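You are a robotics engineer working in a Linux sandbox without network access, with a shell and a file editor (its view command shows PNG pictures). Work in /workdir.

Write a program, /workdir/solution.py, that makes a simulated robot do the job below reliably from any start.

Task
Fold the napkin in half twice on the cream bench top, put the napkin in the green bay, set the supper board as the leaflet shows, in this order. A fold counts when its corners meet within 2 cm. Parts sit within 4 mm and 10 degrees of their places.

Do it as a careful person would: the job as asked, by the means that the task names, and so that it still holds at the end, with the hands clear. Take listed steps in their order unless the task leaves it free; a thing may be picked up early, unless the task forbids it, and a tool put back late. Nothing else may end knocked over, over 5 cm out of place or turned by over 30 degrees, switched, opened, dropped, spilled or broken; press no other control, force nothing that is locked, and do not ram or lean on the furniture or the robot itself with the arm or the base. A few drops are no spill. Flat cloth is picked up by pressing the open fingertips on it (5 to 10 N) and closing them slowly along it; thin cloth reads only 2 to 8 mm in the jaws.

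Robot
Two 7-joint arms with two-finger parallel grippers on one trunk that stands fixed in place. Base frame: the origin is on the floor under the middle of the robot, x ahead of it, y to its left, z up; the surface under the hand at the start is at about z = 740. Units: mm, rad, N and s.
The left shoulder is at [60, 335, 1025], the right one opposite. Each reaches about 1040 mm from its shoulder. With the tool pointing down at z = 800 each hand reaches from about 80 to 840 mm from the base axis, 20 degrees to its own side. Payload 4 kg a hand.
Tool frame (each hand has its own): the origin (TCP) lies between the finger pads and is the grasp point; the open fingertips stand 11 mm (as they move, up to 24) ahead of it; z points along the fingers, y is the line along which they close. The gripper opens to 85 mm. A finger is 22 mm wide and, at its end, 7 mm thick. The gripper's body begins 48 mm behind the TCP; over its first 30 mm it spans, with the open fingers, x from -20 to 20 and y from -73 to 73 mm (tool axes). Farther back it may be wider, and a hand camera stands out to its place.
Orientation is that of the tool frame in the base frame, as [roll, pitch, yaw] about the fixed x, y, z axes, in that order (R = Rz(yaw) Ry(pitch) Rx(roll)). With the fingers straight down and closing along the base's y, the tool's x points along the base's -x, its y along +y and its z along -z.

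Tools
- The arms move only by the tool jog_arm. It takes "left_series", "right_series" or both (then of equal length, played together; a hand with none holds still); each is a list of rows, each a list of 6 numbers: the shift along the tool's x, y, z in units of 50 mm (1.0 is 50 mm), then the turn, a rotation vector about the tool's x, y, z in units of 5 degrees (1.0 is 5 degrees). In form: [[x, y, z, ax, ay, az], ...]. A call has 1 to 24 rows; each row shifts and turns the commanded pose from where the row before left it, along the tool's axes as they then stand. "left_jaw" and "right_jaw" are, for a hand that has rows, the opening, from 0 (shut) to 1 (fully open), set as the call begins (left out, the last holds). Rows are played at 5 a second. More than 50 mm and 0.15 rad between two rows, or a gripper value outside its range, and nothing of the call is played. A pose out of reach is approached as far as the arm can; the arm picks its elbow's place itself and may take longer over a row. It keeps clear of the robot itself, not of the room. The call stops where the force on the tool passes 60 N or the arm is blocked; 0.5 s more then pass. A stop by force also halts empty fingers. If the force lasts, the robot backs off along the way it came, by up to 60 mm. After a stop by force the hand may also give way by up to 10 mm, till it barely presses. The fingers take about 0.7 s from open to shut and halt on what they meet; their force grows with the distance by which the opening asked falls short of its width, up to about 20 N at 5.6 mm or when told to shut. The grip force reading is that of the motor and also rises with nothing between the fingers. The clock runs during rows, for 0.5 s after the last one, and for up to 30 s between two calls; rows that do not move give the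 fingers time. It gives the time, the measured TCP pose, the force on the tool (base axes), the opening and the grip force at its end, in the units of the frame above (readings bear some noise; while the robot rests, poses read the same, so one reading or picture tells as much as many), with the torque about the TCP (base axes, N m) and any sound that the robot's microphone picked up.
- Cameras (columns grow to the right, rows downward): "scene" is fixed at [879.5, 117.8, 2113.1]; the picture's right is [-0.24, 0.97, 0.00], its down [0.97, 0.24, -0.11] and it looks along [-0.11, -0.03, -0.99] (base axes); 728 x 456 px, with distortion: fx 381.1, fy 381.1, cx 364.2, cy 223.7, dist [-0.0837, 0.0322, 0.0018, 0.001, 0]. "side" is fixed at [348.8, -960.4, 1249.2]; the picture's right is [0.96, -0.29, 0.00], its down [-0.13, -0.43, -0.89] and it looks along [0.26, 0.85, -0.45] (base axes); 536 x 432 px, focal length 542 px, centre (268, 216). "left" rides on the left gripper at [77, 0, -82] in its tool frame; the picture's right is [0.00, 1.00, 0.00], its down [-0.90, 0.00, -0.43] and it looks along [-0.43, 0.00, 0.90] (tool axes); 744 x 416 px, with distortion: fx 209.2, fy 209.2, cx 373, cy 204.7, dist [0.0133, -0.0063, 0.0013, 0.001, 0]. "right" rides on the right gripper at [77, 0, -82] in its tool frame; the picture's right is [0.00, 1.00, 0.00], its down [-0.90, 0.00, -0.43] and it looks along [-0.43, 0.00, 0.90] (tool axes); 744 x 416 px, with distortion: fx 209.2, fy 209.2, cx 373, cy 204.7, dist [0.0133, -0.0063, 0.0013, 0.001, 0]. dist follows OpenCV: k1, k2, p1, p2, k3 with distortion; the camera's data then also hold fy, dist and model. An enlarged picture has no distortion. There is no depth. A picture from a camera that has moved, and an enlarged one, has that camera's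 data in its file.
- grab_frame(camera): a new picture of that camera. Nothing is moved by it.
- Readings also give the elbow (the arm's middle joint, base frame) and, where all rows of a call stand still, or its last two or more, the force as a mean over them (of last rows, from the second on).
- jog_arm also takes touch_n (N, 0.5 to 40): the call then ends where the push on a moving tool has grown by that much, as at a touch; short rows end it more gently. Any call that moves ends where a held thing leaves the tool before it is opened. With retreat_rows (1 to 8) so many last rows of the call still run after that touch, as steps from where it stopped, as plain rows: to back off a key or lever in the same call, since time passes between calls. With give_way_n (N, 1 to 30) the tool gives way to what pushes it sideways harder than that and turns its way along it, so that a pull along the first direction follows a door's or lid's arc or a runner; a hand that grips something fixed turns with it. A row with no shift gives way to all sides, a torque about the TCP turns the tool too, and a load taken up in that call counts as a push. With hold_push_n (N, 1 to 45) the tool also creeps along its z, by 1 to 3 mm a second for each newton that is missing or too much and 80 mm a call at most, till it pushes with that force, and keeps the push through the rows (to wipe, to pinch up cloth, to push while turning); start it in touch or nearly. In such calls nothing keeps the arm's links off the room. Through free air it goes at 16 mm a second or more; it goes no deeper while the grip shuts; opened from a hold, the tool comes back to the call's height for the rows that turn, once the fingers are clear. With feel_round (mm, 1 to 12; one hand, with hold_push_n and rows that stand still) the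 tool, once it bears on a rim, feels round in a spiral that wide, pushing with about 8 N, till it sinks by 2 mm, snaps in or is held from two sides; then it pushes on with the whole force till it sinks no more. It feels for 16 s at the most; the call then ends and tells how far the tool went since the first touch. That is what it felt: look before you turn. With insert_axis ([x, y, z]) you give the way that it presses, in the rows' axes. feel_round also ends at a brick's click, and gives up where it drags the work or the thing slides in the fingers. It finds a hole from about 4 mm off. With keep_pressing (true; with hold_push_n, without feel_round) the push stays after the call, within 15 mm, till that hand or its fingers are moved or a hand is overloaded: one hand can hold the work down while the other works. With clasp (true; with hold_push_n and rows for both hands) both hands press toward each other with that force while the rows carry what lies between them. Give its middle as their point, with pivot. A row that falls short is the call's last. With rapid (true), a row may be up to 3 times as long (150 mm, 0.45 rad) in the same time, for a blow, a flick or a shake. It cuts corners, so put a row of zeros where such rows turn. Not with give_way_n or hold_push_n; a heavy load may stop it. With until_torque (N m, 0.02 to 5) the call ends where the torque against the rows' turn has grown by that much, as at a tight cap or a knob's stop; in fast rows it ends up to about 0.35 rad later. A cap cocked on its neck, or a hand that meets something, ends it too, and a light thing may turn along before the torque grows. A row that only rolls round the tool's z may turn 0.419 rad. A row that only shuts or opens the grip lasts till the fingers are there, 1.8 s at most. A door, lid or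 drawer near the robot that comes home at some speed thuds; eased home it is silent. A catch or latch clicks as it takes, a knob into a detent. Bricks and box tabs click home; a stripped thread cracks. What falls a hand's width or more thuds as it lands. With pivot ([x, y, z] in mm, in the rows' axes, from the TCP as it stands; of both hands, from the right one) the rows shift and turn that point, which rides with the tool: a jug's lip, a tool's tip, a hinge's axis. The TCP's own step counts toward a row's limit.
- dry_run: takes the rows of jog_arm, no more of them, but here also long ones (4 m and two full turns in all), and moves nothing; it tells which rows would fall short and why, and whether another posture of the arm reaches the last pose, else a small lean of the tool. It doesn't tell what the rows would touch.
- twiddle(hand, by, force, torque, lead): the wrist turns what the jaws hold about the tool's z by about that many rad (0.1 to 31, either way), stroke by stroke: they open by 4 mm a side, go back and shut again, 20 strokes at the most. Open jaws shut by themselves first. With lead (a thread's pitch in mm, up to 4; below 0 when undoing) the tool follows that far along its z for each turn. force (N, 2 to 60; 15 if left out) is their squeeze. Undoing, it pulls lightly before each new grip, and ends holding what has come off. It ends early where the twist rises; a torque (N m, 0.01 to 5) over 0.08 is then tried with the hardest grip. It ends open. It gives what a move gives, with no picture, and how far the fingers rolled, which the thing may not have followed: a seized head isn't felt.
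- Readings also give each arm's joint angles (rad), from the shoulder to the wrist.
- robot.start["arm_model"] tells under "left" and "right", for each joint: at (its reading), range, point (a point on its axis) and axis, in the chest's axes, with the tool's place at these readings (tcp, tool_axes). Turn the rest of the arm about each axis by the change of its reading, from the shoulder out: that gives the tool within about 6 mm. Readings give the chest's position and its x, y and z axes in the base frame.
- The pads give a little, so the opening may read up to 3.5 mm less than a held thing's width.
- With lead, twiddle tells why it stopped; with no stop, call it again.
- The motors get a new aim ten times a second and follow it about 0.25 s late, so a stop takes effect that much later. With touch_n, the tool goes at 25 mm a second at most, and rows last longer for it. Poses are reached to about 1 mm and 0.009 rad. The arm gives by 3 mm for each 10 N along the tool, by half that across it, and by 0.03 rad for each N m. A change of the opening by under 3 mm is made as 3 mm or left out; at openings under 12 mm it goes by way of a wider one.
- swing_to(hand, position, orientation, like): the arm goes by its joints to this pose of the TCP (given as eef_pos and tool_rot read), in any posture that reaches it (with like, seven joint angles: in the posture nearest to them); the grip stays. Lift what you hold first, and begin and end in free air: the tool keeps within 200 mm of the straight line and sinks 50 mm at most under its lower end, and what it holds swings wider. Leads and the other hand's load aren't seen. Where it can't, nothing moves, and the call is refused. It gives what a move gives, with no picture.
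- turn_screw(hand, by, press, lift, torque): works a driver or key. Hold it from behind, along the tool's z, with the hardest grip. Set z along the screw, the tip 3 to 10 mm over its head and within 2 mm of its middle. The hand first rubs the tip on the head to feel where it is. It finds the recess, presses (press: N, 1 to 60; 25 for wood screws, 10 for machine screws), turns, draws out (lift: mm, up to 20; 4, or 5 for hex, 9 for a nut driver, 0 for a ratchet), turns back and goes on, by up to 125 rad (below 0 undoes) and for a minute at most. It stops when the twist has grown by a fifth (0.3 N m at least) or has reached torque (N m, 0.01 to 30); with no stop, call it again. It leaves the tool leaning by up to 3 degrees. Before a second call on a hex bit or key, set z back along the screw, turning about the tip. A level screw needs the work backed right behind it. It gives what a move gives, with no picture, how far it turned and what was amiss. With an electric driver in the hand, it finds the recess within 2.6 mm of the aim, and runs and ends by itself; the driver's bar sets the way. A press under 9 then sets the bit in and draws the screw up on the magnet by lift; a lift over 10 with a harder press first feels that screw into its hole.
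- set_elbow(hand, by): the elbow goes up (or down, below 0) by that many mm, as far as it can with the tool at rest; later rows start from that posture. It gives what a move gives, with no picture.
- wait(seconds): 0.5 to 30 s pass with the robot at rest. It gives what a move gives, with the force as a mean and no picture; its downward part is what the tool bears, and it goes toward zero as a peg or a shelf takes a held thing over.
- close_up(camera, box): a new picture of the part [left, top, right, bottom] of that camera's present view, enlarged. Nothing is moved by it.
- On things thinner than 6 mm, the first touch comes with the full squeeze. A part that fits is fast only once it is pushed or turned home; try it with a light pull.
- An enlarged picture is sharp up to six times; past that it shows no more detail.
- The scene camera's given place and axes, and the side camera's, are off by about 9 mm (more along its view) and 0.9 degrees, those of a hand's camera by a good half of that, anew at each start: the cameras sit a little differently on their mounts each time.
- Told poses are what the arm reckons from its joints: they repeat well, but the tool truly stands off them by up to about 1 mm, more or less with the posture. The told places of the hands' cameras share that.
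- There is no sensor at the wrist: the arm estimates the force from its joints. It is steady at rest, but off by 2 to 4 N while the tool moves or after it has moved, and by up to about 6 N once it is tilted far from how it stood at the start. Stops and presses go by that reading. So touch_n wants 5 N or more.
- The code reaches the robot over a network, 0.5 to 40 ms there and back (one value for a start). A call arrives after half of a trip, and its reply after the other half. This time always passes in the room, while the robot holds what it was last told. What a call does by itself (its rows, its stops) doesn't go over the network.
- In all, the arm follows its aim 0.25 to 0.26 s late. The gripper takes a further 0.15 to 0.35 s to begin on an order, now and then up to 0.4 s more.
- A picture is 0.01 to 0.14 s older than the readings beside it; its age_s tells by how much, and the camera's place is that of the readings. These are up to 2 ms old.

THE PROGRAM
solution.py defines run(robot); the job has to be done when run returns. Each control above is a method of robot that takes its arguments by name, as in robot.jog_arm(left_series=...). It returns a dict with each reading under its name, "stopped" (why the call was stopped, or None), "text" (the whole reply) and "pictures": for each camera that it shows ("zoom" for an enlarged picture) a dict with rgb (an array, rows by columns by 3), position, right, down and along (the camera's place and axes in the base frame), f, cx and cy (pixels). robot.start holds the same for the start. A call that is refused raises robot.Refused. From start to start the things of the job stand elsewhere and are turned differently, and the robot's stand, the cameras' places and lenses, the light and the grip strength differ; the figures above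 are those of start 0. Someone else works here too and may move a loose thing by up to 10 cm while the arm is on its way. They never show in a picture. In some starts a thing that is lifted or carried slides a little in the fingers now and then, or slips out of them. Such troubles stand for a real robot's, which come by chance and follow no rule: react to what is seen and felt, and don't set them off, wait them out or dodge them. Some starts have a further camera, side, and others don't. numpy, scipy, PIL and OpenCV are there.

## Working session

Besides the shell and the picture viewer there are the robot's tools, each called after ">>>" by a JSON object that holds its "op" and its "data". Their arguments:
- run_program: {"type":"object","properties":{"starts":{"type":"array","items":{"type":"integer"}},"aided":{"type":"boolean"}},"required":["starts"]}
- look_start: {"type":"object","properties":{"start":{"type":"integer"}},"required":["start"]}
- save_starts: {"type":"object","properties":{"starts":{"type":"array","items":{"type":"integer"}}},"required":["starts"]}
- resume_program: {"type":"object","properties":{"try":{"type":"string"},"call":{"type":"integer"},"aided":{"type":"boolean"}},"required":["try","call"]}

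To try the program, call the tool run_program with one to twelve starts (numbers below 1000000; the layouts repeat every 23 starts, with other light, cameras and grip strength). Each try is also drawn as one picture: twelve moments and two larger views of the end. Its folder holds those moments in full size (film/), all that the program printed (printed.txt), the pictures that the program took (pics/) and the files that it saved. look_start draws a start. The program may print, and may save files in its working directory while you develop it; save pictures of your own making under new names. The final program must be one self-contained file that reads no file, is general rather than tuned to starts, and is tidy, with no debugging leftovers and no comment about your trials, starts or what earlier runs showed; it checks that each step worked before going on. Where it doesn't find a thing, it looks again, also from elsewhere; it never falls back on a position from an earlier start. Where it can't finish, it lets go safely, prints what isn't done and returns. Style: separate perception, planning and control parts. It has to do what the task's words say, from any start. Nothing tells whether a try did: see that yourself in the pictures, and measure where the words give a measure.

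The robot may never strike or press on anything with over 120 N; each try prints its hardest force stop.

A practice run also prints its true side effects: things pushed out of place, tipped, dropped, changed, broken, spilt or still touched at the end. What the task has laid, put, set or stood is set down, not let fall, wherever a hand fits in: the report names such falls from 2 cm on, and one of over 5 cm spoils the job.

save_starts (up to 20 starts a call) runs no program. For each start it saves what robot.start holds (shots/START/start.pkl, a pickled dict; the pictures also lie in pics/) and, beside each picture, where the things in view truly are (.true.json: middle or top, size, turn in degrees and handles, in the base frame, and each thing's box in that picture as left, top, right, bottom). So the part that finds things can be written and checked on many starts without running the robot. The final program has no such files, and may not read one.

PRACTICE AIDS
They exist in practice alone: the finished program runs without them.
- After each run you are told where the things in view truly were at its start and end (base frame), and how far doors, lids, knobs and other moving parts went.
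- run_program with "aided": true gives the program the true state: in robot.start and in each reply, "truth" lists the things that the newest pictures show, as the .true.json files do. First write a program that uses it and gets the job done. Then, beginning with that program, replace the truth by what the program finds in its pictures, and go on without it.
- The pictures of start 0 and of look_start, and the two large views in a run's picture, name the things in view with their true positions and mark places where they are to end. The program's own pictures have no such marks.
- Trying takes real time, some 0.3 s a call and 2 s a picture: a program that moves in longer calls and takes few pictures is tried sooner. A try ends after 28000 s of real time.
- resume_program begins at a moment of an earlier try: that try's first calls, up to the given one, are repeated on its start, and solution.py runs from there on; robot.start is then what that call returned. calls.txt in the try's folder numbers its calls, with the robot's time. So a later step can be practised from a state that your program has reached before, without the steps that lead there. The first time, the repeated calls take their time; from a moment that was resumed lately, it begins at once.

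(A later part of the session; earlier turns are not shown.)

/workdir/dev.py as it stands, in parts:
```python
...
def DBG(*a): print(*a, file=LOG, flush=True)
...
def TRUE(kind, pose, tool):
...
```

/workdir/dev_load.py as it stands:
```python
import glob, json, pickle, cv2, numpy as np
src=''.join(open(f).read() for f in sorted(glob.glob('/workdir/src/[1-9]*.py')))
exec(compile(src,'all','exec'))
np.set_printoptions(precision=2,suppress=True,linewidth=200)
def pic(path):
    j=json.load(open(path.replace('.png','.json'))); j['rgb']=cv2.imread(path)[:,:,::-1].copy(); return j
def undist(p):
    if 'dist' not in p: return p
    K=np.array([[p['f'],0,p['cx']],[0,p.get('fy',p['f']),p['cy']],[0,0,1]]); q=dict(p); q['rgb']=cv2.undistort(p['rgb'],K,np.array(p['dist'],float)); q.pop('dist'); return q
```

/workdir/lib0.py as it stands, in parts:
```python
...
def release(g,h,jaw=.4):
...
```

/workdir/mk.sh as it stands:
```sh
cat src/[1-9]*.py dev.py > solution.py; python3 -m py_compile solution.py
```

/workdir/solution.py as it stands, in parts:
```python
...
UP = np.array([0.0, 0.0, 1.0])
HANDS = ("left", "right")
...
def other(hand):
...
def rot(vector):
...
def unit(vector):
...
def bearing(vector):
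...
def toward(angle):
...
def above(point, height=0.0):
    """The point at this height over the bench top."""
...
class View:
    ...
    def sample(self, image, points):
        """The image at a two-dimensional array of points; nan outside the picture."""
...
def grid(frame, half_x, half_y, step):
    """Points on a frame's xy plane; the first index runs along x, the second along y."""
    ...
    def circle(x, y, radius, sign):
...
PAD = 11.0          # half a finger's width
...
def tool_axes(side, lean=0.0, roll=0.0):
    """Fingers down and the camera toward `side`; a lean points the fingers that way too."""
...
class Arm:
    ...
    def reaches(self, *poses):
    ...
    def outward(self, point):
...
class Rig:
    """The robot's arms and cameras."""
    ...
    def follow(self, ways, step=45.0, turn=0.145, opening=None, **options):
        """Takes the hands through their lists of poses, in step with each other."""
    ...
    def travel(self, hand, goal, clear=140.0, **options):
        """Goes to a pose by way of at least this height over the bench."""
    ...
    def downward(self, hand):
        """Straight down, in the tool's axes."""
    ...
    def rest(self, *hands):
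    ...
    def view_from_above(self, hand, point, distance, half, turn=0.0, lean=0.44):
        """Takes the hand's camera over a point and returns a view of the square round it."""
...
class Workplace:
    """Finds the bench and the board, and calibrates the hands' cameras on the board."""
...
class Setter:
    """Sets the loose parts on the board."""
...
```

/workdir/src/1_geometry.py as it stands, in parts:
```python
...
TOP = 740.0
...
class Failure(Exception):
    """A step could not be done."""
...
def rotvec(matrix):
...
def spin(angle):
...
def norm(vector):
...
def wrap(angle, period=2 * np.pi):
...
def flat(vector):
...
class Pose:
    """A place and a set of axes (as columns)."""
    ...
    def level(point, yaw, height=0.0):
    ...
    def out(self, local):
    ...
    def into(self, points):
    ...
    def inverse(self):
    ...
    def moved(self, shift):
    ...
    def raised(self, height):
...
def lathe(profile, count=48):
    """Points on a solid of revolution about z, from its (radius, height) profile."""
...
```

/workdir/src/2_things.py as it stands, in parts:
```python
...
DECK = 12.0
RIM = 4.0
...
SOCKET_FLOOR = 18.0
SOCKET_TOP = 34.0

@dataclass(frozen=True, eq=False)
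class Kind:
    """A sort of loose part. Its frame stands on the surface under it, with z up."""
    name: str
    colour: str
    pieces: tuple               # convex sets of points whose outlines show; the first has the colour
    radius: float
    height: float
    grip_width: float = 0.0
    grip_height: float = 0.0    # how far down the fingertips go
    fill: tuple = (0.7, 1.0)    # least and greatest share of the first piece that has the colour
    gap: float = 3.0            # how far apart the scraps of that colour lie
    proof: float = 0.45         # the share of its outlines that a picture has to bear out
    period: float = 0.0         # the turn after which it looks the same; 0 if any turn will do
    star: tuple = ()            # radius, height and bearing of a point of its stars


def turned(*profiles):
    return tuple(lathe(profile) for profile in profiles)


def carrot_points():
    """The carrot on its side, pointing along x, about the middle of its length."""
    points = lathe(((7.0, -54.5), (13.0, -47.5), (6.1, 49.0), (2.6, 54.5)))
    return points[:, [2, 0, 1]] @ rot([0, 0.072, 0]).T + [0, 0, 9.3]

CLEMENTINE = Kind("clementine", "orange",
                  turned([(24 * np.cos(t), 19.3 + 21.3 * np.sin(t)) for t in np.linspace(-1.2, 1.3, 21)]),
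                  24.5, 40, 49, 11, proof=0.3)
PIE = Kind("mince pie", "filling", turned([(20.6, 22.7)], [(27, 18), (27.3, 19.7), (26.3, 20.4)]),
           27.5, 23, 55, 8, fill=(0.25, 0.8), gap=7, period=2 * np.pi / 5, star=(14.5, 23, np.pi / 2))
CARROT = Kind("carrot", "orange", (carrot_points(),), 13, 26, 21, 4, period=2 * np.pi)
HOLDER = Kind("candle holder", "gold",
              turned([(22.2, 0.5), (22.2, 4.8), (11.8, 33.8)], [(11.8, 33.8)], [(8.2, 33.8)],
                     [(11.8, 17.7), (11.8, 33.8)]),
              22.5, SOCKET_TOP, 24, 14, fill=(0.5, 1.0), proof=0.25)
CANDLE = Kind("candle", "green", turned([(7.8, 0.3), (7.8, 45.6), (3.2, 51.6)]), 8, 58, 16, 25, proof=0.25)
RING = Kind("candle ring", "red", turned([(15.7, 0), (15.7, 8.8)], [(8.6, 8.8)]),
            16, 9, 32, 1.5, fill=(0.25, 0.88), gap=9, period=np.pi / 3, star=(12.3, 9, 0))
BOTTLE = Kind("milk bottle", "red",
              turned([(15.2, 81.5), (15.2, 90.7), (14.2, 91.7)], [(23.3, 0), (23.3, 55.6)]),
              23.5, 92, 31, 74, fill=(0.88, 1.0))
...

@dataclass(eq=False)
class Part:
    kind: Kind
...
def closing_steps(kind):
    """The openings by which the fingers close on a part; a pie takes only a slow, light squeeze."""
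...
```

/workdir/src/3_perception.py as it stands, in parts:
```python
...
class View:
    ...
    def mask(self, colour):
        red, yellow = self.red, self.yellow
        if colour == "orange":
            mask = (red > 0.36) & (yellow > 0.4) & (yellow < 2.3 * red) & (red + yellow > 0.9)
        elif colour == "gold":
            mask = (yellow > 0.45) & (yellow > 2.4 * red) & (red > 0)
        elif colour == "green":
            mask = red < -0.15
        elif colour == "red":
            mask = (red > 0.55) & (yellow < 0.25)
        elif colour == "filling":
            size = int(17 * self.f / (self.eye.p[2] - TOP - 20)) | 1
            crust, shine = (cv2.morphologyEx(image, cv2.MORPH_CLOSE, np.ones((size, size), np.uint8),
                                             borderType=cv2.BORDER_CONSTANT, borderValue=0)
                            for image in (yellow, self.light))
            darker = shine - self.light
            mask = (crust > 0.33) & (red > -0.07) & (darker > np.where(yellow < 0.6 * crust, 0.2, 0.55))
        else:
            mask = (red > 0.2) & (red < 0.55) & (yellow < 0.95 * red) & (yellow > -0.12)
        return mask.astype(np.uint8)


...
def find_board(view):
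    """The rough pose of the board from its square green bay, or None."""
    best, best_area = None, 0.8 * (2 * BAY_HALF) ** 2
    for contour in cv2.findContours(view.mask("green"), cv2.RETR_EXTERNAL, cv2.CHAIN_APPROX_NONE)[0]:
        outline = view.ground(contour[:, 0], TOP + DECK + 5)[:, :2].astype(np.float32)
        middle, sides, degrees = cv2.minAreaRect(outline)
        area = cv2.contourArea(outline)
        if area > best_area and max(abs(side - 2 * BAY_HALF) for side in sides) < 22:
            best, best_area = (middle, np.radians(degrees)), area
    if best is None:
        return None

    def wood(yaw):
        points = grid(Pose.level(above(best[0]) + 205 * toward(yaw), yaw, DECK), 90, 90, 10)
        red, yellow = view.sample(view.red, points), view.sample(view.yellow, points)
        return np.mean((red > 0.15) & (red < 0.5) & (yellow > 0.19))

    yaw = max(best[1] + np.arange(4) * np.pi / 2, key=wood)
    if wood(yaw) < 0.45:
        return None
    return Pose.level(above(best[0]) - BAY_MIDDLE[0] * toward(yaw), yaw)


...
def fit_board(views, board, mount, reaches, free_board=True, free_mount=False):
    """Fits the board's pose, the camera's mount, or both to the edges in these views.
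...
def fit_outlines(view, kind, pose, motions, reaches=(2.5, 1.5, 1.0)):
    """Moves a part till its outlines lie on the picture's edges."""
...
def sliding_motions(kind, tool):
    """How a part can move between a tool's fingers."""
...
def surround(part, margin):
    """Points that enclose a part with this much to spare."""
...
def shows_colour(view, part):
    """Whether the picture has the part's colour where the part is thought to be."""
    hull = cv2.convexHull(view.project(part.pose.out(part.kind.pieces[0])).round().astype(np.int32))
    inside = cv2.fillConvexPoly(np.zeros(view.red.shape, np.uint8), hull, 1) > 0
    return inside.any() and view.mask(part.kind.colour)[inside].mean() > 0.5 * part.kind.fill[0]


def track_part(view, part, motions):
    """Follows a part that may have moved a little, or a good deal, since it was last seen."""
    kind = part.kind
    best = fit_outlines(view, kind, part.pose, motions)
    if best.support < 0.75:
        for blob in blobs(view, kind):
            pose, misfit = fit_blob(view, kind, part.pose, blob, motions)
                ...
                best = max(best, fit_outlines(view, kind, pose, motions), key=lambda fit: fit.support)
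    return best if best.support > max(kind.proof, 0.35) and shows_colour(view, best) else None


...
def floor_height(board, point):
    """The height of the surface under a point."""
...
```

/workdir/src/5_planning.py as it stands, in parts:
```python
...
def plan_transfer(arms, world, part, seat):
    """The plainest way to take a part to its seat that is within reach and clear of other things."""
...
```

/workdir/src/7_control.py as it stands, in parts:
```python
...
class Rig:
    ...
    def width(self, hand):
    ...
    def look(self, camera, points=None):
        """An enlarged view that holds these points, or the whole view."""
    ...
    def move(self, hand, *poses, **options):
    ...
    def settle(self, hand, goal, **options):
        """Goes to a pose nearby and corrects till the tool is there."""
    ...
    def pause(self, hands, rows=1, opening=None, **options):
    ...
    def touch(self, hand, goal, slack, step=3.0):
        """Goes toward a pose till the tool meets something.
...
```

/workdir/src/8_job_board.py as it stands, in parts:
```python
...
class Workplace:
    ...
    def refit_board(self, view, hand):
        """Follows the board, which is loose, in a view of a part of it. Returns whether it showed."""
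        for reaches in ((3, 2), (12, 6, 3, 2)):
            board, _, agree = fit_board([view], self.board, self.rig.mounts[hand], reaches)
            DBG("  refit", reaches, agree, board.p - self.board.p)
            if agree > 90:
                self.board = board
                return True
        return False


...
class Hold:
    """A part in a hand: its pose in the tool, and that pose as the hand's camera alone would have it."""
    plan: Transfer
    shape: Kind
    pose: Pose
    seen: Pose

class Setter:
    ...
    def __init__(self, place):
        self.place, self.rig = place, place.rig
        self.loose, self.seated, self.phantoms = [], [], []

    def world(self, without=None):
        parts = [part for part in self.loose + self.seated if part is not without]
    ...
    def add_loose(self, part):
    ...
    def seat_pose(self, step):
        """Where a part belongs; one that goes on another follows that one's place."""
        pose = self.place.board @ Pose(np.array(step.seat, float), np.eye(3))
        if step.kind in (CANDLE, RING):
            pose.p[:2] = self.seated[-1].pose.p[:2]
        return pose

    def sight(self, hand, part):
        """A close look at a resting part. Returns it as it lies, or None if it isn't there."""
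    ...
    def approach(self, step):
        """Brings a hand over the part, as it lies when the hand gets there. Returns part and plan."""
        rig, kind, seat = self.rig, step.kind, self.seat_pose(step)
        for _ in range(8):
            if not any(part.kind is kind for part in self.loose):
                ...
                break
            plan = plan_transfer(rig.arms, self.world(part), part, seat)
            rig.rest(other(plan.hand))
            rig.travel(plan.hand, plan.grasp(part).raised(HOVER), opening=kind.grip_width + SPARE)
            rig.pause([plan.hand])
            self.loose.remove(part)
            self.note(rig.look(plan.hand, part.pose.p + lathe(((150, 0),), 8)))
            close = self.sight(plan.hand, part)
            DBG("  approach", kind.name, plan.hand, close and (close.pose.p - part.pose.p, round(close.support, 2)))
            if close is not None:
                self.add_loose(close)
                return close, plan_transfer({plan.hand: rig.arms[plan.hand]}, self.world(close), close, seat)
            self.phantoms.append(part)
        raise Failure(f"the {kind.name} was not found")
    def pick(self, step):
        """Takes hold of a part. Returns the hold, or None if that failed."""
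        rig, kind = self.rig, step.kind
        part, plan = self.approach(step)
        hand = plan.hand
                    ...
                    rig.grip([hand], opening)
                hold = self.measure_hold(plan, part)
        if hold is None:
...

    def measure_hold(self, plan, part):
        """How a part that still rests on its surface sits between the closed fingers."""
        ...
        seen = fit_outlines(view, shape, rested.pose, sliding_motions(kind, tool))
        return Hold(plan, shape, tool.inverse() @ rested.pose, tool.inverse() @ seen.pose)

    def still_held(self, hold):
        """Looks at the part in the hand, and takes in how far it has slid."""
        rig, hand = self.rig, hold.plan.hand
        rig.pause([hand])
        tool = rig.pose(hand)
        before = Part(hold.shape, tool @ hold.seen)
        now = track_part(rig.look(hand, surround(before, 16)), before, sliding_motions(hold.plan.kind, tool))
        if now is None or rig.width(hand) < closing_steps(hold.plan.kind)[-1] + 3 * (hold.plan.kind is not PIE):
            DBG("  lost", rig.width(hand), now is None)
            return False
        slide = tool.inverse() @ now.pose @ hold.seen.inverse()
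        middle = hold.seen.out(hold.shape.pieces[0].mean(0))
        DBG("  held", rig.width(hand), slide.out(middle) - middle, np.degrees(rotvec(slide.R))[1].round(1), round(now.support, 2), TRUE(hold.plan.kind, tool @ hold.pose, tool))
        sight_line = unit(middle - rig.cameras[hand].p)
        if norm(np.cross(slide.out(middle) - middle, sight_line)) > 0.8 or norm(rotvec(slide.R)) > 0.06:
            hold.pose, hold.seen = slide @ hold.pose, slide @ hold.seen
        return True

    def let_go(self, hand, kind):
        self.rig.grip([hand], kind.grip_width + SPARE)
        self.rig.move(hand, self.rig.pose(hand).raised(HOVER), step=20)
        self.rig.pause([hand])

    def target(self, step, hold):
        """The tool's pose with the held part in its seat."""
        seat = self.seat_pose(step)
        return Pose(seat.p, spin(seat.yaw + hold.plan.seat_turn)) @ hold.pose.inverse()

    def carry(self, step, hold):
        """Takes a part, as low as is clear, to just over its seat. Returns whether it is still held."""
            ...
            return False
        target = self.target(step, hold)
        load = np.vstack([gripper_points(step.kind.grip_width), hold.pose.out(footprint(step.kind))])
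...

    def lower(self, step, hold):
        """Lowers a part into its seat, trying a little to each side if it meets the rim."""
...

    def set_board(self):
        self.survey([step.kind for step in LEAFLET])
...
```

View /workdir/v/m.png

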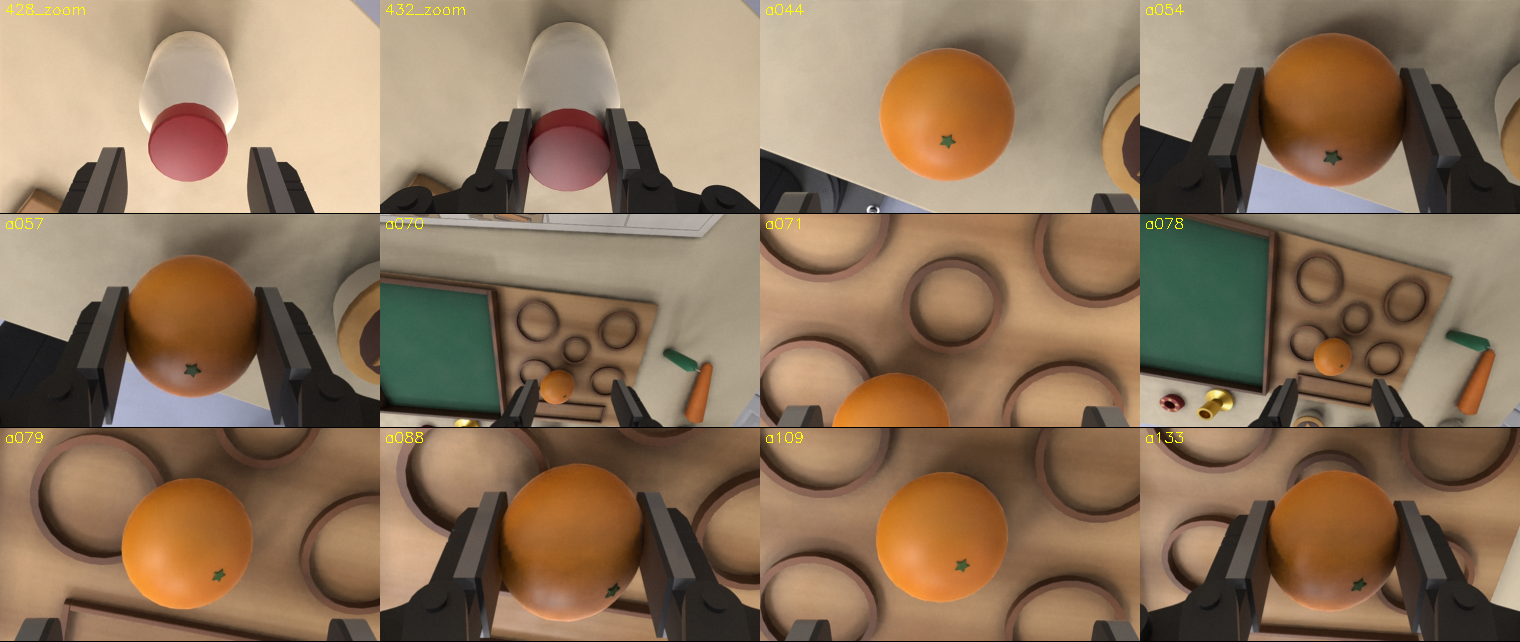

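```bash
cd /workdir; for s in 12 15; do grep -B3 -A1 lost runs/038_start$s/log.txt | cut -c1-90; done; grep -B4 '13.7' runs/036_start2/log.txt | cut -c1-90
python - <<'E'
p='/workdir/src/3_perception.py'; s=open(p).read()
s=s.replace("[inside].mean() > 0.5 * part.kind.fill[0]","[inside].mean() > 0.3 * part.kind.fill[0]")
s=s.replace("return best if best.support > max(kind.proof, 0.35) and shows_colour(view, best) else None","return best if best.support > (0.35 if shows_colour(view, best) else 0.65) else None")
s=s.replace("mask = (red > 0.55) & (yellow < 0.25)","mask = (red > 0.55) & (yellow < 0.25) | (red > 0.33) & (yellow < 0.02)")
open(p,'w').write(s)

p='/workdir/src/2_things.py'; s=open(p).read()
i=s.index('@dataclass(frozen=True, eq=False)\nclass Step'); j=s.index('@dataclass(eq=False)\nclass Part')
s=s[:i]+'''@dataclass(frozen=True, eq=False)
class Step:
    """A part and where it goes, in the board's frame."""
    kind: Kind
    seat: tuple
    sink: float = RIM       # how deep it sinks into its seat
    play: float = 1.5       # how far to try to each side if it meets the rim
    stacked: bool = False   # whether it goes on the part before it
    turn: float = 0.0

    def pose(self, board):
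        return board @ Pose(np.array(self.seat, float), spin(self.turn))


LEAFLET = (Step(CLEMENTINE, (105, 35, DECK)),
           Step(PIE, (50, -12, DECK)),
           Step(PIE, (160, -12, DECK)),
           Step(CARROT, (105, -78, DECK), play=0),
           Step(HOLDER, (160, 68, DECK)),
           Step(CANDLE, (160, 68, DECK + SOCKET_FLOOR), SOCKET_TOP - SOCKET_FLOOR, 0.8, True),
           Step(RING, (160, 68, DECK + SOCKET_TOP), SOCKET_FLOOR + CANDLE.height - SOCKET_TOP, 0.9, True),
           Step(BOTTLE, (50, 68, DECK)))


'''+s[j:]
open(p,'w').write(s)

p='/workdir/src/8_job_board.py'; s=open(p).read()
s=s.replace('''        for reaches in ((3, 2), (12, 6, 3, 2)):
            board, _, agree = fit_board([view], self.board, self.rig.mounts[hand], reaches)
            DBG("  refit", reaches, agree, board.p - self.board.p)
            if agree > 90:''','''        for reaches, enough in (((3, 2), 90), ((12, 6, 3, 2), 160)):
            board, _, agree = fit_board([view], self.board, self.rig.mounts[hand], reaches)
            DBG("  refit", reaches, agree, board.p - self.board.p)
            if agree > enough:''')
s=s.replace('''    plan: Transfer
    shape: Kind
''','''    step: Step
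    plan: Transfer
    shape: Kind
''')
s=s.replace('''        self.loose, self.seated, self.phantoms = [], [], []
''','''        self.loose, self.seated, self.phantoms = [], [], []
        self.free_spot = None
''')
s=s.replace('''        pose = self.place.board @ Pose(np.array(step.seat, float), np.eye(3))
        if step.kind in (CANDLE, RING):
            pose.p[:2] = self.seated[-1].pose.p[:2]
        return pose
''','''        pose = step.pose(self.place.board)
        if step.stacked:
            pose.p[:2] = self.seated[-1].pose.p[:2]
        return pose

    def next_stop(self, step, part):
        """The step itself; but a part that may lie askew on the board is first stood on the bench."""
        board = self.place.board
        if (self.free_spot is None or not floor_height(board, part.pose.p)
                or norm(part.pose.p - step.pose(board).p) < 2.0 or part.pose.p[2] > TOP + DECK + RIM):
            return step
        return Step(step.kind, tuple(board.into(self.free_spot.p)), play=0, turn=self.free_spot.yaw - board.yaw)
''')
s=s.replace('''Returns part and plan."""
        rig, kind, seat = self.rig, step.kind, self.seat_pose(step)''','''Returns the part,
        where it goes, and the plan.
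        """
        rig, kind = self.rig, step.kind''').replace('''"""Brings a hand over the part, as it lies when the hand gets there. Returns the part,
        where it goes, and the plan.''','''"""Brings a hand over the part, as it lies when the hand gets there.

        Returns the part, the step that it takes next, and the plan for that.''')
s=s.replace('''            plan = plan_transfer(rig.arms, self.world(part), part, seat)
''','''            plan = plan_transfer(rig.arms, self.world(part), part, self.seat_pose(self.next_stop(step, part)))
''')
s=s.replace('''                return close, plan_transfer({plan.hand: rig.arms[plan.hand]}, self.world(close), close, seat)
''','''                stop, arm = self.next_stop(step, close), {plan.hand: rig.arms[plan.hand]}
                return close, stop, plan_transfer(arm, self.world(close), close, self.seat_pose(stop))
''')
s=s.replace("part, plan = self.approach(step)","part, stop, plan = self.approach(step)").replace("self.measure_hold(plan, part)","self.measure_hold(stop, plan, part)").replace("def measure_hold(self, plan, part)","def measure_hold(self, step, plan, part)").replace("return Hold(plan,","return Hold(step, plan,")
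s=s.replace('''        else:
            self.loose.remove(part)
        return hold
''','''            return None
        self.loose.remove(part)
        if not floor_height(self.place.board, part.pose.p):
            self.free_spot = part.pose
        return hold
''')
i=s.index('    def still_held(self'); j=s.index('    def let_go(self')
s=s[:i]+'''    def still_held(self, hold):
        """Looks at the part in the hand, and takes in how far it has slid."""
        rig, hand, kind = self.rig, hold.plan.hand, hold.step.kind
        rig.pause([hand])
        if kind is not PIE and rig.width(hand) < closing_steps(kind)[-1] + 3:
            DBG("  lost", rig.width(hand), (rig.pose(hand) @ hold.pose).p)
            return False
        tool = rig.pose(hand)
        before = Part(hold.shape, tool @ hold.seen)
        view = rig.look(hand, surround(before, 16))
        motions = sliding_motions(kind, tool)
        now = track_part(view, before, motions)
        if now is None:
            DBG("  lost or unseen", rig.width(hand), (rig.pose(hand) @ hold.pose).p)
            return kind is not PIE
        still = fit_outlines(view, hold.shape, before.pose, motions[1:2], (1.5, 1.0))
        slide = tool.inverse() @ now.pose @ hold.seen.inverse()
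        DBG("  held", rig.width(hand), slide.out(hold.seen.p) - hold.seen.p, np.degrees(rotvec(slide.R))[1].round(1), round(now.support, 2), round(still.support, 2), TRUE(kind, tool @ hold.pose, tool))
        if still.support < 0.7 * now.support:
            hold.pose, hold.seen = slide @ hold.pose, slide @ hold.seen
        return True

'''+s[j:]
s=s.replace('''    def target(self, step, hold):
        """The tool's pose with the held part in its seat."""
        seat = self.seat_pose(step)''','''    def target(self, hold):
        """The tool's pose with the held part in its seat."""
        seat = self.seat_pose(hold.step)''').replace("self.target(step, hold)","self.target(hold)")
s=s.replace('''    def carry(self, step, hold):''','''    def carry(self, hold):''').replace('''        rig, hand = self.rig, hold.plan.hand
        start = rig.pose(hand)''','''        rig, hand, step = self.rig, hold.plan.hand, hold.step
        start = rig.pose(hand)''')
i=s.index('    def lower(self'); j=s.index('    def set_board(self')
s=s[:i]+'''    def lower(self, hold):
        """Lowers a part into its seat, trying a little to each side if it meets the rim."""
        rig, hand, step = self.rig, hold.plan.hand, hold.step
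        for x, y in ((0, 0), (0, 0), (1, 0), (-1, 0), (0, 1), (0, -1), (2, 0), (-2, 0), (0, 0)):
            if (x, y) == (0, 0):
                rig.move(hand, self.target(hold).raised(step.sink + 14), step=10)
                if not self.still_held(hold):
                    return
                if step in LEAFLET and not step.stacked:
                    self.place.refit_board(rig.look(hand, self.seat_pose(step).p + lathe(((95, 0),), 8)), hand)
            target = self.target(hold)
            target = target.moved(step.play * flat(target.R @ [x, y, 0]))
            rig.settle(hand, target.raised(step.sink + 4), step=12)
            rig.touch(hand, target.raised(-5.0), 7.0, step=1.5 if step.sink < 10 else 2.5)
            DBG("  gap", (x, y), rig.pose(hand).p - target.p, rig.reading[hand + "_ft_force"])
            if rig.pose(hand).p[2] - target.p[2] < max(2.8, step.sink / 3) or not step.play:
                return
            rig.move(hand, rig.pose(hand).raised(3))
        rig.touch(hand, self.target(hold), 0)

    def is_seated(self, step, part):
        seat = step.pose(self.place.board)
        turn = wrap(part.pose.yaw - seat.yaw, step.kind.period) if step.kind.period else 0.0
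        DBG("  seated", seat.into(part.pose.p), round(np.degrees(turn)), round(part.support, 2))
        return norm(part.pose.p - seat.p) < (3.5 if step.stacked else 2.8) and abs(turn) < np.radians(7)

    def set_part(self, step):
        for _ in range(8):
            hold = self.pick(step)
            if hold is None:
                continue
            hand = hold.plan.hand
            if self.carry(hold):
                self.lower(hold)
            last_seen = self.rig.pose(hand) @ hold.pose
            self.let_go(hand, step.kind)
            part = self.sight(hand, Part(step.kind, self.seat_pose(hold.step)))
            DBG(step.kind.name, self.rig.reading["time"], part is not None)
            if part is not None and self.is_seated(step, part):
                self.seated.append(part)
                return
            height = floor_height(self.place.board, last_seen.p)
            self.add_loose(part or Part(step.kind, Pose.level(last_seen.p, last_seen.yaw, height), 2.0))
        raise Failure(f"the {step.kind.name} could not be set in its place")

'''+s[j:]
open(p,'w').write(s)
E
sh mk.sh; python t14.py | tail -12
```

```text
  held 30.4 [ 0.  -0.2  0.4] 0.0 0.81 ('true', array([ 0.4, -0.7, -0.3]))
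  lift 69.99999999999989
   STOP 344 row 5 (right hand): the held thing left the tool; the commanded 
  lost 21.2 True
milk bottle 341.5 False
  held 30.9 [ 0.2 -0.2 -0.1] -0.1 0.69 ('true', array([ 0.2, -0.3, -0.1]))
  lift 46.0
   STOP 361 row 5 (right hand): the held thing left the tool; the commanded 
  lost 21.2 True
milk bottle 405.9 False
--
  held 30.9 [-0.4  0.3  0.5] 0.2 0.72 ('true', array([-0.4, -0.2,  0. ]))
  lift 46.000000000000114
   STOP 388 row 20 (right hand): the held thing left the tool; the commanded
  lost 21.2 True
milk bottle 428.4 False
  hold 23.6 [ 0.2 -0.5  0. ] 0.9
  lift 70.0
  held 23.6 [ 0.2 -0.1  0.3] [-0.   0.2  0. ] 0.92
   STOP 184 row 4 (right hand): the held thing left the tool; the commanded pose is now th
  held 13.7 [-6.2  0.6  7.9] [-0.   2.4  0. ] 0.24
false start20/pics/036_zoom.png candle [692.  33.] 0.27
false start20/pics/051_zoom.png candle [160. 267.] 0.37
false start4/pics/052_zoom.png candle [128. 136.] 0.28
false start4/pics/055_zoom.png candle [445.  27.] 0.3
mince pie 35 1.0 1.0
candle 20 1.0 0.52
carrot 33 1.0 0.97
candle rest 18 0.94 0.74
candle holder 21 0.95 0.5
clementine 18 0.94 0.54
milk bottle 17 0.94 0.77
candle ring 25 1.0 0.93
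```

```bash
cd /workdir
awk '/^def (tip|press|pinch|pinch2|edge_grip|drag|unpinch|slide2|leaned|level)\(|^    def (tip|press|pinch|pinch2|edge_grip|drag|unpinch|slide2|leaned|level)\(/{p=1;print;next} /^def |^    def |^class /{p=0} p' lib0.py | cut -c1-200; awk '/^def run/,0' runs/013_start0/solution.py | cut -c1-200 | head -60
```

```text
def tip(P,R,lift=0):
    "TCP that puts the closed fingertips' lowest edge at P"
    low=R[:,0]*(-11*np.sign(R[2,0]))*min(1,abs(R[2,0])/.05)
    return np.array(P)+[0,0,lift]-R[:,2]*24-low*.9
def pinch(g,h,P,R,jaw=.5,push=7,over=70,tries=3,nudge=None):
    P=np.array([P[0],P[1],740.]); ax=[float(x) for x in R.T@[0,0,-1]]
    g.go(h,tip(P,R,over),R,jaw=jaw)
    for k in range(tries):
        g.move(h,[(tip(P,R,12),R)],step=25,jaw=jaw)
        g.move(h,[(tip(P,R,-12),R)],step=3,touch_n=5)
        g.jog(h,STILL*2,hold_push_n=push,insert_axis=ax); t=g.r['time']
        g.jog(h,STILL*2,jaw=0,hold_push_n=push,insert_axis=ax); t=g.r['time']-t
        g.move(h,[(tip(P,R,12),R)],step=6)
        if g.r[h+'_width']>.6: return True
        print('   miss',round(t,1),'tilt',round(np.degrees(np.arccos(min(1,-R[2,2])))))
        if nudge is not None: P=P+nudge
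        g.jog(h,STILL,jaw=jaw)
    return False
def drag(g,h,c,pts,yaws,inset=33,step=22,d=None):
    "yaws: outward direction of the corner at each point"
    if d is None: d,fr=inward(g,c)
    P=at(c+d*inset,740); y0=ang(d); ys=[y0]
    for y in yaws: ys.append(ys[-1]+wrap(y+np.pi-ys[-1]))
    ys=np.array(ys); best=None
    for off in (0,np.pi):
        rel=np.array([y+off-ang(p-g.kin[h].sh) for y,p in zip(ys,[P]+pts)]); rel=np.unwrap(rel); rel-=np.floor(rel[0]/2/np.pi)*2*np.pi
        cost=np.abs(rel-np.pi).max()
        if best is None or cost<best[0]: best=(cost,off)
    ys=ys+best[1]; best=None
    for da in (0,.4,-.4,.78,-.78):
        for t in np.radians(np.arange(0,46,2.5)):
            if reach(g,h,P+[0,0,24],tool(ys[0]+da,-t))<715: break
        if best is None or t+abs(da)*.4<best[0]: best=(t+abs(da)*.4,da,t)
    R=tool(ys[0]+best[1],-best[2]); ys=ys+best[1]
    if not pinch(g,h,P,R,nudge=d*5): return False
    way=[]; prev=(at(P,15),ys[0])
    for p,y in zip(pts,ys[1:]):
        n=int(np.ceil(max(np.linalg.norm(p-prev[0])/step,abs(y-prev[1])/.12,1)))
        for k in range(1,n+1):
            q=prev[0]+(p-prev[0])*k/n; R=orient(g,h,q,prev[1]+(y-prev[1])*k/n); way.append((tip(at(q,740),R,q[2]),R))
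        prev=(p,y)
    r=g.move(h,way,step=49,turn=.149)
    if r['stopped']: print('   STOP',r['stopped'][:90],g.r[h+'_width'])
    e=np.linalg.norm(g.pose(h)[0]-way[-1][0])
    if e>5: print('   short',e,g.r[h+'_joint angles'])
    return True
def unpinch(g,h):
    p,R=g.pose(h)
    if abs(R[2,1])<.06:
        g.move(h,[(p-[0,0,20],R)],step=3,touch_n=5); g.jog(h,STILL*2,jaw=.45,hold_push_n=3,insert_axis=[float(x) for x in R.T@[0,0,-1]])
    release(g,h,.45)
def level(g,h,pts,axis=None,spread=(0,)):
    "level closing axis near `axis`, least outward lean reaching all pts"
    best=None; far=max(pts,key=lambda p:np.linalg.norm(p-g.kin[h].sh))-g.kin[h].sh
    if axis is None: axis=ang(far)+np.pi/2
    for da in spread:
        yaw=axis+da+np.pi/2
        if dirv(yaw)@far>0: yaw+=np.pi
        for t in np.radians(np.arange(0,51,2.5)):
            if all(reach(g,h,p+[0,0,24],tool(yaw,-t))<715 for p in pts): break
        if best is None or t+abs(da)*.3<best[0]: best=(t+abs(da)*.3,tool(yaw,-t))
    return best[1]
def slide2(g,h,P,Q,push=6,jaw=.12):
    P=at(P,740); Q=at(Q,740); R=level(g,h,[P,Q]); ax=[float(x) for x in R.T@[0,0,-1]]
    g.go(h,tip(P,R,60),R,jaw=jaw); g.move(h,[(tip(P,R,12),R)],step=25); g.move(h,[(tip(P,R,-12),R)],step=3,touch_n=5)
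    g.jog(h,STILL*2,hold_push_n=push,insert_axis=ax); p=g.pose(h)[0]
    g.move(h,[(p+Q-P,R)],step=12,hold_push_n=push,insert_axis=ax)
    p,R=g.pose(h); g.move(h,[(p+[0,0,60],R)],step=30)
def press(g,h,P,R,jaw,push=7,over=60):
    P=at(P,740); ax=[float(x) for x in R.T@[0,0,-1]]
    g.go(h,tip(P,R,over),R,jaw=jaw); g.move(h,[(tip(P,R,12),R)],step=25); g.move(h,[(tip(P,R,-12),R)],step=3,touch_n=5)
    g.jog(h,STILL*2,hold_push_n=push,insert_axis=ax); return ax
def pinch2(g,h,P,R,jaw=.45,pre=None,push=7):
    ax=press(g,h,P,R,jaw,push)
    if pre is not None:
        g.move(h,[(g.pose(h)[0]+pre,R)],step=10,hold_push_n=push,insert_axis=ax); P=P+pre
    g.jog(h,STILL*2,jaw=0,hold_push_n=push,insert_axis=ax); g.move(h,[(tip(at(P,740),R,10),R)],step=6)
    (g.r[h+'_width']>.6 or print('  miss')); return g.r[h+'_width']>.6,at(P,740)
def leaned(g,h,P,R):
    "R leaned further outward until the fingertips reach P"
    out=unit(at(P-g.kin[h].sh,0)); ax=np.cross(out,[0,0,1.])
    for t in np.radians(np.arange(0,60,1.)):
        Q=rot(ax*t)@R
        if reach(g,h,P-Q[:,2]*24,Q)<718: break
    return Q
def edge_grip(g,h,c,along,inw,jaw=.45):
    best=None
    for da in np.radians([0,10,-10,20,-20,30,-30,45,-45]):
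        P=at(c+along*(27+3*abs(np.sin(da)))+inw*(8+19*abs(np.sin(da))),740); R=level(g,h,[P],ang(along)+da); t=np.arccos(min(1,-R[2,2])); cost=t+abs(da)*.8+(reach(g,h,P+[0,0,24],R)>716)*9
        if best is None or cost<best[0]: best=(cost,P,R,da,t)
    _,P,R,da,t=best; print('  grip',h,np.degrees([da,t]))
    for k in range(3):
        ok,P=pinch2(g,h,P,R,jaw=jaw)
        if ok: break
        P=P+inw*3+along*3
    return P,R
def run(robot):
    g=Rig(robot); B=Bench(g.truth['cream bench top']); k=layout(g); h='right' if k in(5,19) else 'left'
    V=lambda x,y,z=0: at(B.W(x,y),z); D=lambda a: np.radians(a)+B.yaw
    def L(tag=''):
        c=np.mean(g.truth['napkin']['own_corners'],0); c=B.L(c); return look(g,h,B,B.W(-130,max(c[1],360)),tag=tag)
    C=L()
    drag(g,h,C[3],[V(-200,450,25),V(-50,440,25),V(110,300,25),V(110,300,3)],[D(60),D(10),D(-25),D(-25)]); unpinch(g,h); C=L()
    u=unit(at(C[2]-C[0],0)); Q=at(C[0]+u*430,25)
    drag(g,h,C[2],[Q,at(Q,3)],[ang(u)]*2); unpinch(g,h); C=L()
    d,fr=inward(g,C[0])
    if fr>.5: print('hidden'); return
    drag(g,h,C[0],[V(-280,210,20),V(-280,210,3)],[D(-135)]*2); unpinch(g,h); C=L()
    drag(g,h,C[3],[V(-5,205,20),V(-5,205,3)],[D(-45)]*2); unpinch(g,h); C=L()
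    for it in range(7):
        c,q=square(C,312); dfc=[(q[i]@q[i]-(C[i,:2]-c)@q[i])/np.linalg.norm(q[i]) for i in range(4)]; err=np.linalg.norm(C[:,:2]-c-q,axis=1)
        if err.max()<5: break
        i=int(np.argmax(err+dfc)); d,fr=inward(g,C[i]); T=at(c+q[i]*1.04,0)
        slide2(g,h,C[i]+d*24,T+d*24); C=L('s%d'%i)
    if err.max()>14: return
    var=k%3
    # fold: left edge (1,2) onto right edge (0,3)
    for a,b,o in ((2,3,1),(1,0,2)):
        if a==2: C0=C.copy()
        u=unit(at(C0[b]-C0[a],0)); v=unit(at(C0[o]-C0[a],0))
        if var==0:
            if a==2: P=C[a]+u*30+v*16
            else: P=C[a]+inward(g,C[a])[0]*33
            Q=C[b]-u*30+v*16; R=level(g,h,[at(P,740),at(Q,740)],ang(u)); R1=R
            fold_move(g,h,at(P,740),at(Q,740),R,R1,110); C=L('f')
        elif var==1:
            if a==2: P=C[a]+u*30+v*16
            else: P=C[a]+inward(g,C[a])[0]*33
            Q=C[b]-u*30+v*16; R=level(g,h,[at(P,740),at(Q,740)],ang(u)); R1=rot(np.cross([0,0,1],u)*.7)@R
            fold_move(g,h,at(P,740),at(Q,740),R,R1,60,end=10); C=L('f')
        else:
            P=(C[1]+C[2])/2+u*30; Q=(C[0]+C[3])/2-u*30; R=level(g,h,[at(P,740),at(Q,740)],ang(u))
            fold_move(g,h,at(P,740),at(Q,740),R,R,140); C=L('m'); break
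```

```bash
cd /workdir; cat > devlib.py <<'E'
import pickle
LOG = open('log.txt', 'w')
def DBG(*a): print(*a, file=LOG, flush=True)
class Spy:
    def __init__(s, robot):
        s.r = robot; s.start = dict(robot.start); s.Refused = robot.Refused; s.n = 0; Spy.me = s; s.truth = {}
        s.take(s.start)
        if 'scene' not in s.start['pictures']:
            s.start['pictures'] = {c: s.grab_frame(camera=c)['pictures'][c] for c in ('scene', 'left', 'right')}
    def take(s, out):
        if out.get('truth'):
            s.last = out['truth']
            for t in out['truth']: s.truth[t['name']] = t
    def __getattr__(s, name):
        def call(**k):
            out = getattr(s.r, name)(**k); s.n += 1; s.take(out)
            if out.get('stopped') and 'as much as was asked' not in out['stopped']: DBG('   STOP', s.n, out['stopped'][11:95])
            return out
        return call
def TRUE(kind, pose, tool):
    mid = pose.out([0, 0, kind.height / 2 if kind is not CARROT else 9.3]) if kind is not CANDLE else pose.out([0, 0, 26])
    c = [np.array(t['centre'], float) for t in getattr(Spy.me, 'last', []) if t['name'] == kind.name]
    return ('true', tool.R.T @ (min(c, key=lambda p: norm(p - mid)) - mid)) if c else ''
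def true_bench():
    t = Spy.me.truth['cream bench top']; return Pose.level(t['top'], np.radians(t['yaw'] + 90))
def true_corners(): return np.array(Spy.me.truth['napkin']['own_corners'], float)
SNAP = [0]
def snap(view, centre, yaw, tag='', half=260):
    pts = grid(Pose.level(centre, yaw), half, half, 1.0)[::-1, ::-1]
    im = np.nan_to_num(np.dstack([view.sample(view.rgb[..., k], pts) for k in (2, 1, 0)])).astype(np.uint8).copy()
    if 'napkin' in Spy.me.truth:
        for i, c in enumerate(Pose.level(centre, yaw).into(true_corners())):
            cv2.putText(im, str(i), (int(half - c[1]) + 4 * i - 6, int(half - c[0]) - 4), 0, .45, (255, 0, 0), 1); cv2.circle(im, (int(half - c[1]), int(half - c[0])), 2, (0, 255, 0), -1)
    cv2.putText(im, tag, (4, 18), 0, .6, (0, 0, 0), 2); cv2.imwrite('o%02d.png' % SNAP[0], im); SNAP[0] += 1
np.set_printoptions(precision=1, suppress=True, legacy='1.25')
E
cat > dev_board.py <<'E'
def run(robot):
    rig = Rig(Spy(robot))
    try:
        place = Workplace(rig)
        Setter(place).set_board()
    except Failure as e:
        print(e)
    rig.rest(*HANDS)
E
echo 'cat src/[1-9]*.py devlib.py "$@" > solution.py; python3 -m py_compile solution.py' > mk.sh
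cat > clothlib.py <<'E'
def fingertips(point, axes):
    """The tool pose that puts the lowest edge of the shut fingertips at a point."""
    return Pose(point - axes @ [-0.9 * PAD * np.clip(axes[2, 0] / 0.05, -1, 1), 0, 24], axes)

def lean_for(arm, points, side, least=0.0):
    for lean in np.arange(least, 0.9, 0.035):
        if arm.reaches(*[fingertips(p, tool_axes(side, lean)) for p in points]): break
    return lean

def leaned(arm, point, axes):
    for extra in np.arange(0, 1.1, 0.02):
        pose = fingertips(point, rot(-extra * toward(arm.outward(point) + np.pi / 2)) @ axes)
        if arm.reaches(pose): break
    return pose

def press(rig, grips, opening, push, lower=0):
    "grips: hand -> (point, axes)"
    for hand, (p, R) in grips.items():
        rig.travel(hand, fingertips(above(p, 60), R), opening=opening)
    rig.follow({h: [fingertips(above(p, 14 + lower), R)] for h, (p, R) in grips.items()}, step=25)
    for hand, (p, R) in grips.items():
        rig.touch(hand, fingertips(above(p, -10), R), 16 + lower, step=3)
    hold = dict(hold_push_n=push)
    if len(grips) == 1: hold['insert_axis'] = rig.downward(hand)
    rig.pause(list(grips), 2, **hold)
    return hold

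def pinch(rig, grips, opening, push, lower=0):
    hold = press(rig, grips, opening, push, lower)
    rig.pause(list(grips), 2, opening=0, **hold)
    rig.follow({h: [fingertips(above(p, 12), R)] for h, (p, R) in grips.items()}, step=6)
    return [rig.width(h) for h in grips]

def look(rig, hand, bench, tag, centre=None):
    c = true_corners().mean(0) if centre is None else centre
    rig.rest(other(hand))
    v = rig.view_from_above(hand, above(c), 430, 235)
    C = true_corners(); snap(v, C.mean(0), bench.yaw, tag); return C

def ridge(rig, bench, weak, A, B, half, lay_mid, lay_turn, sgn, opening, push, weak_lean=0.0, strong_lean=0.0, over=25, end=10):
    "A weak's point, B strong's. lay_mid: final middle of the ridge; sgn: lay direction = sgn * left normal of A->B"
    strong = other(weak); side = bearing(B - A); gap = norm(flat(B - A))
    lw = lean_for(rig.arms[weak], [above(A)], side, weak_lean)
    ls = lean_for(rig.arms[strong], [above(B)], side, strong_lean)
    grips = {strong: (B, tool_axes(side, ls)), weak: (A, tool_axes(side, lw))}
    w = pinch(rig, grips, opening, push); DBG('pinch', w, np.degrees([ls, lw]))
    if min(w) < 0.6: return False
    d = sgn * toward(side + lay_turn + np.pi / 2); mid0 = above((A + B) / 2); H = half + 12
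    keys = [(mid0 + UP * H * .5, 0), (mid0 + UP * H, 0)]
    hang = above(lay_mid) - d * (half + over)
    keys += [((mid0 + hang) / 2 + UP * H, lay_turn / 2), (hang + UP * H, lay_turn)]
    keys += [(hang + d * (half + over) * s + UP * (H * z + end * (1 - z)), lay_turn) for s, z in ((.15, .82), (.35, .58), (.6, .3), (.82, .08), (1, 0))]
    def poses(hand, sign, ks): return [leaned(rig.arms[hand], m + sign * gap / 2 * toward(side + t), spin(t) @ grips[hand][1]) for m, t in ks]
    for ks, step in ((keys[:2], 25), (keys[2:4], 20), (keys[4:], 16)):
        ways = {weak: poses(weak, -1, ks), strong: poses(strong, 1, ks)}
        rig.follow(ways, step=step); rig.pause(HANDS, 2)
        DBG('  at', [round(norm(rig.pose(h).p - ways[h][-1].p)) for h in HANDS], [rig.width(h) for h in HANDS])
        rig.robot.close_up(camera='scene', box=[0, 0, 728, 456]) if False else None
    rig.look(strong); DBG('  laid', bench.into(true_corners()).round().tolist())
    rig.pause(HANDS, 4, opening=22)
    rig.follow({h: [rig.pose(h).raised(70)] for h in HANDS}, step=14)
    return True

def gaps(C): return {f'{i}{j}': round(norm(C[i] - C[j])) for i in range(4) for j in range(i) if norm(C[i] - C[j]) < 90}
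E
cat > exp.py <<'E'
def run(robot):
    rig = Rig(Spy(robot)); rig.look('scene'); bench = true_bench()
    weak, strong = 'right', 'left'; W = lambda x, y: bench.out([x, y, 0])
    rig.rest(strong)
    C = look(rig, strong, bench, 'flat'); L = bench.into(C); print(L.round().tolist())
    order = np.argsort(L[:, 1]); A = C[order[:2]].mean(0); B = C[order[2:]].mean(0); u = unit(flat(B - A))
    turn = wrap(bench.yaw + np.radians(100) - bearing(u))
    if not ridge(rig, bench, weak, A + u * 22, B - u * 22, 156, W(-270, 340), turn, 1, 42, 7): return
    C = look(rig, strong, bench, 'f1'); print(gaps(C))
    L = bench.into(C); order = np.argsort(L[:, 1]); R_, L_ = C[order[:2]].mean(0), C[order[2:]].mean(0)
    n = toward(bearing(L_ - R_) + np.pi / 2); M = (R_ + L_) / 2
    if not ridge(rig, bench, weak, M + n * 125, M + n * 20, 156, W(-200, 230), 0, -1, 50, 10, .45, .1): return
    C = look(rig, strong, bench, 'f2'); print(gaps(C))
E
sh mk.sh clothlib.py exp.py
```

```text
(no output)
```

>>> {"op": "resume_program", "data": {"try": "013_start0", "call": 63, "aided": true}}

```text
start 0: the program ran to its end; ended at 158 s after 20 calls; force stops 0; side effects: napkin is still touched; picture: runs/039_start0/film.png
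truly, at the start (base frame, mm): napkin middle [689.0, 391.0, 754.0], its own corners [[719.0, 417.0, 740.0], [767.0, 352.0, 741.0], [667.0, 270.0, 744.0], [620.0, 516.0, 741.0]], 35% lying open; cream bench top top [840.0, 130.0, 740.0], turned -90.0 degrees; green bay top [730.0, 60.0, 752.0], turned -90.0 degrees; milk bottle middle [681.0, -400.0, 786.0], turned -165.0 degrees; candle holder middle [556.0, 103.0, 757.0], turned 154.0 degrees; clementine middle [570.0, 15.0, 760.0], turned -110.0 degrees; mince pie middle [563.0, -109.0, 751.0], turned -1.0 degrees; mince pie middle [565.0, -211.0, 751.0], turned -168.0 degrees; candle middle [641.0, -319.0, 766.0], turned 61.0 degrees; candle ring middle [579.0, 197.0, 744.0], turned -71.0 degrees; carrot middle [768.0, -303.0, 749.0], turned 20.0 degrees; candle rest middle [555.0, -290.0, 748.0], turned -90.0 degrees; supper board middle [730.0, -40.0, 753.0], turned -90.0 degrees
truly, at the end (base frame, mm): napkin middle [716.0, 451.0, 742.0], its own corners [[562.0, 293.0, 741.0], [575.0, 604.0, 741.0], [856.0, 617.0, 741.0], [876.0, 301.0, 741.0]], 93% lying open; cream bench top top [840.0, 130.0, 740.0], turned -90.0 degrees; green bay top [730.0, 60.0, 752.0], turned -90.0 degrees; milk bottle middle [681.0, -400.0, 786.0], turned -165.0 degrees; candle holder middle [556.0, 103.0, 757.0], turned 154.0 degrees; clementine middle [570.0, 15.0, 760.0], turned -110.0 degrees; mince pie middle [563.0, -109.0, 751.0], turned -1.0 degrees; mince pie middle [565.0, -211.0, 751.0], turned -168.0 degrees; candle middle [641.0, -319.0, 766.0], turned 61.0 degrees; candle ring middle [579.0, 197.0, 744.0], turned -71.0 degrees; carrot middle [768.0, -303.0, 749.0], turned 20.0 degrees; supper board middle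 [730.0, -40.0, 753.0], turned -90.0 degrees
[[-278.0, 159.0, 1.0], [-283.0, 465.0, 1.0], [27.0, 481.0, 1.0], [35.0, 166.0, 1.0]]
```

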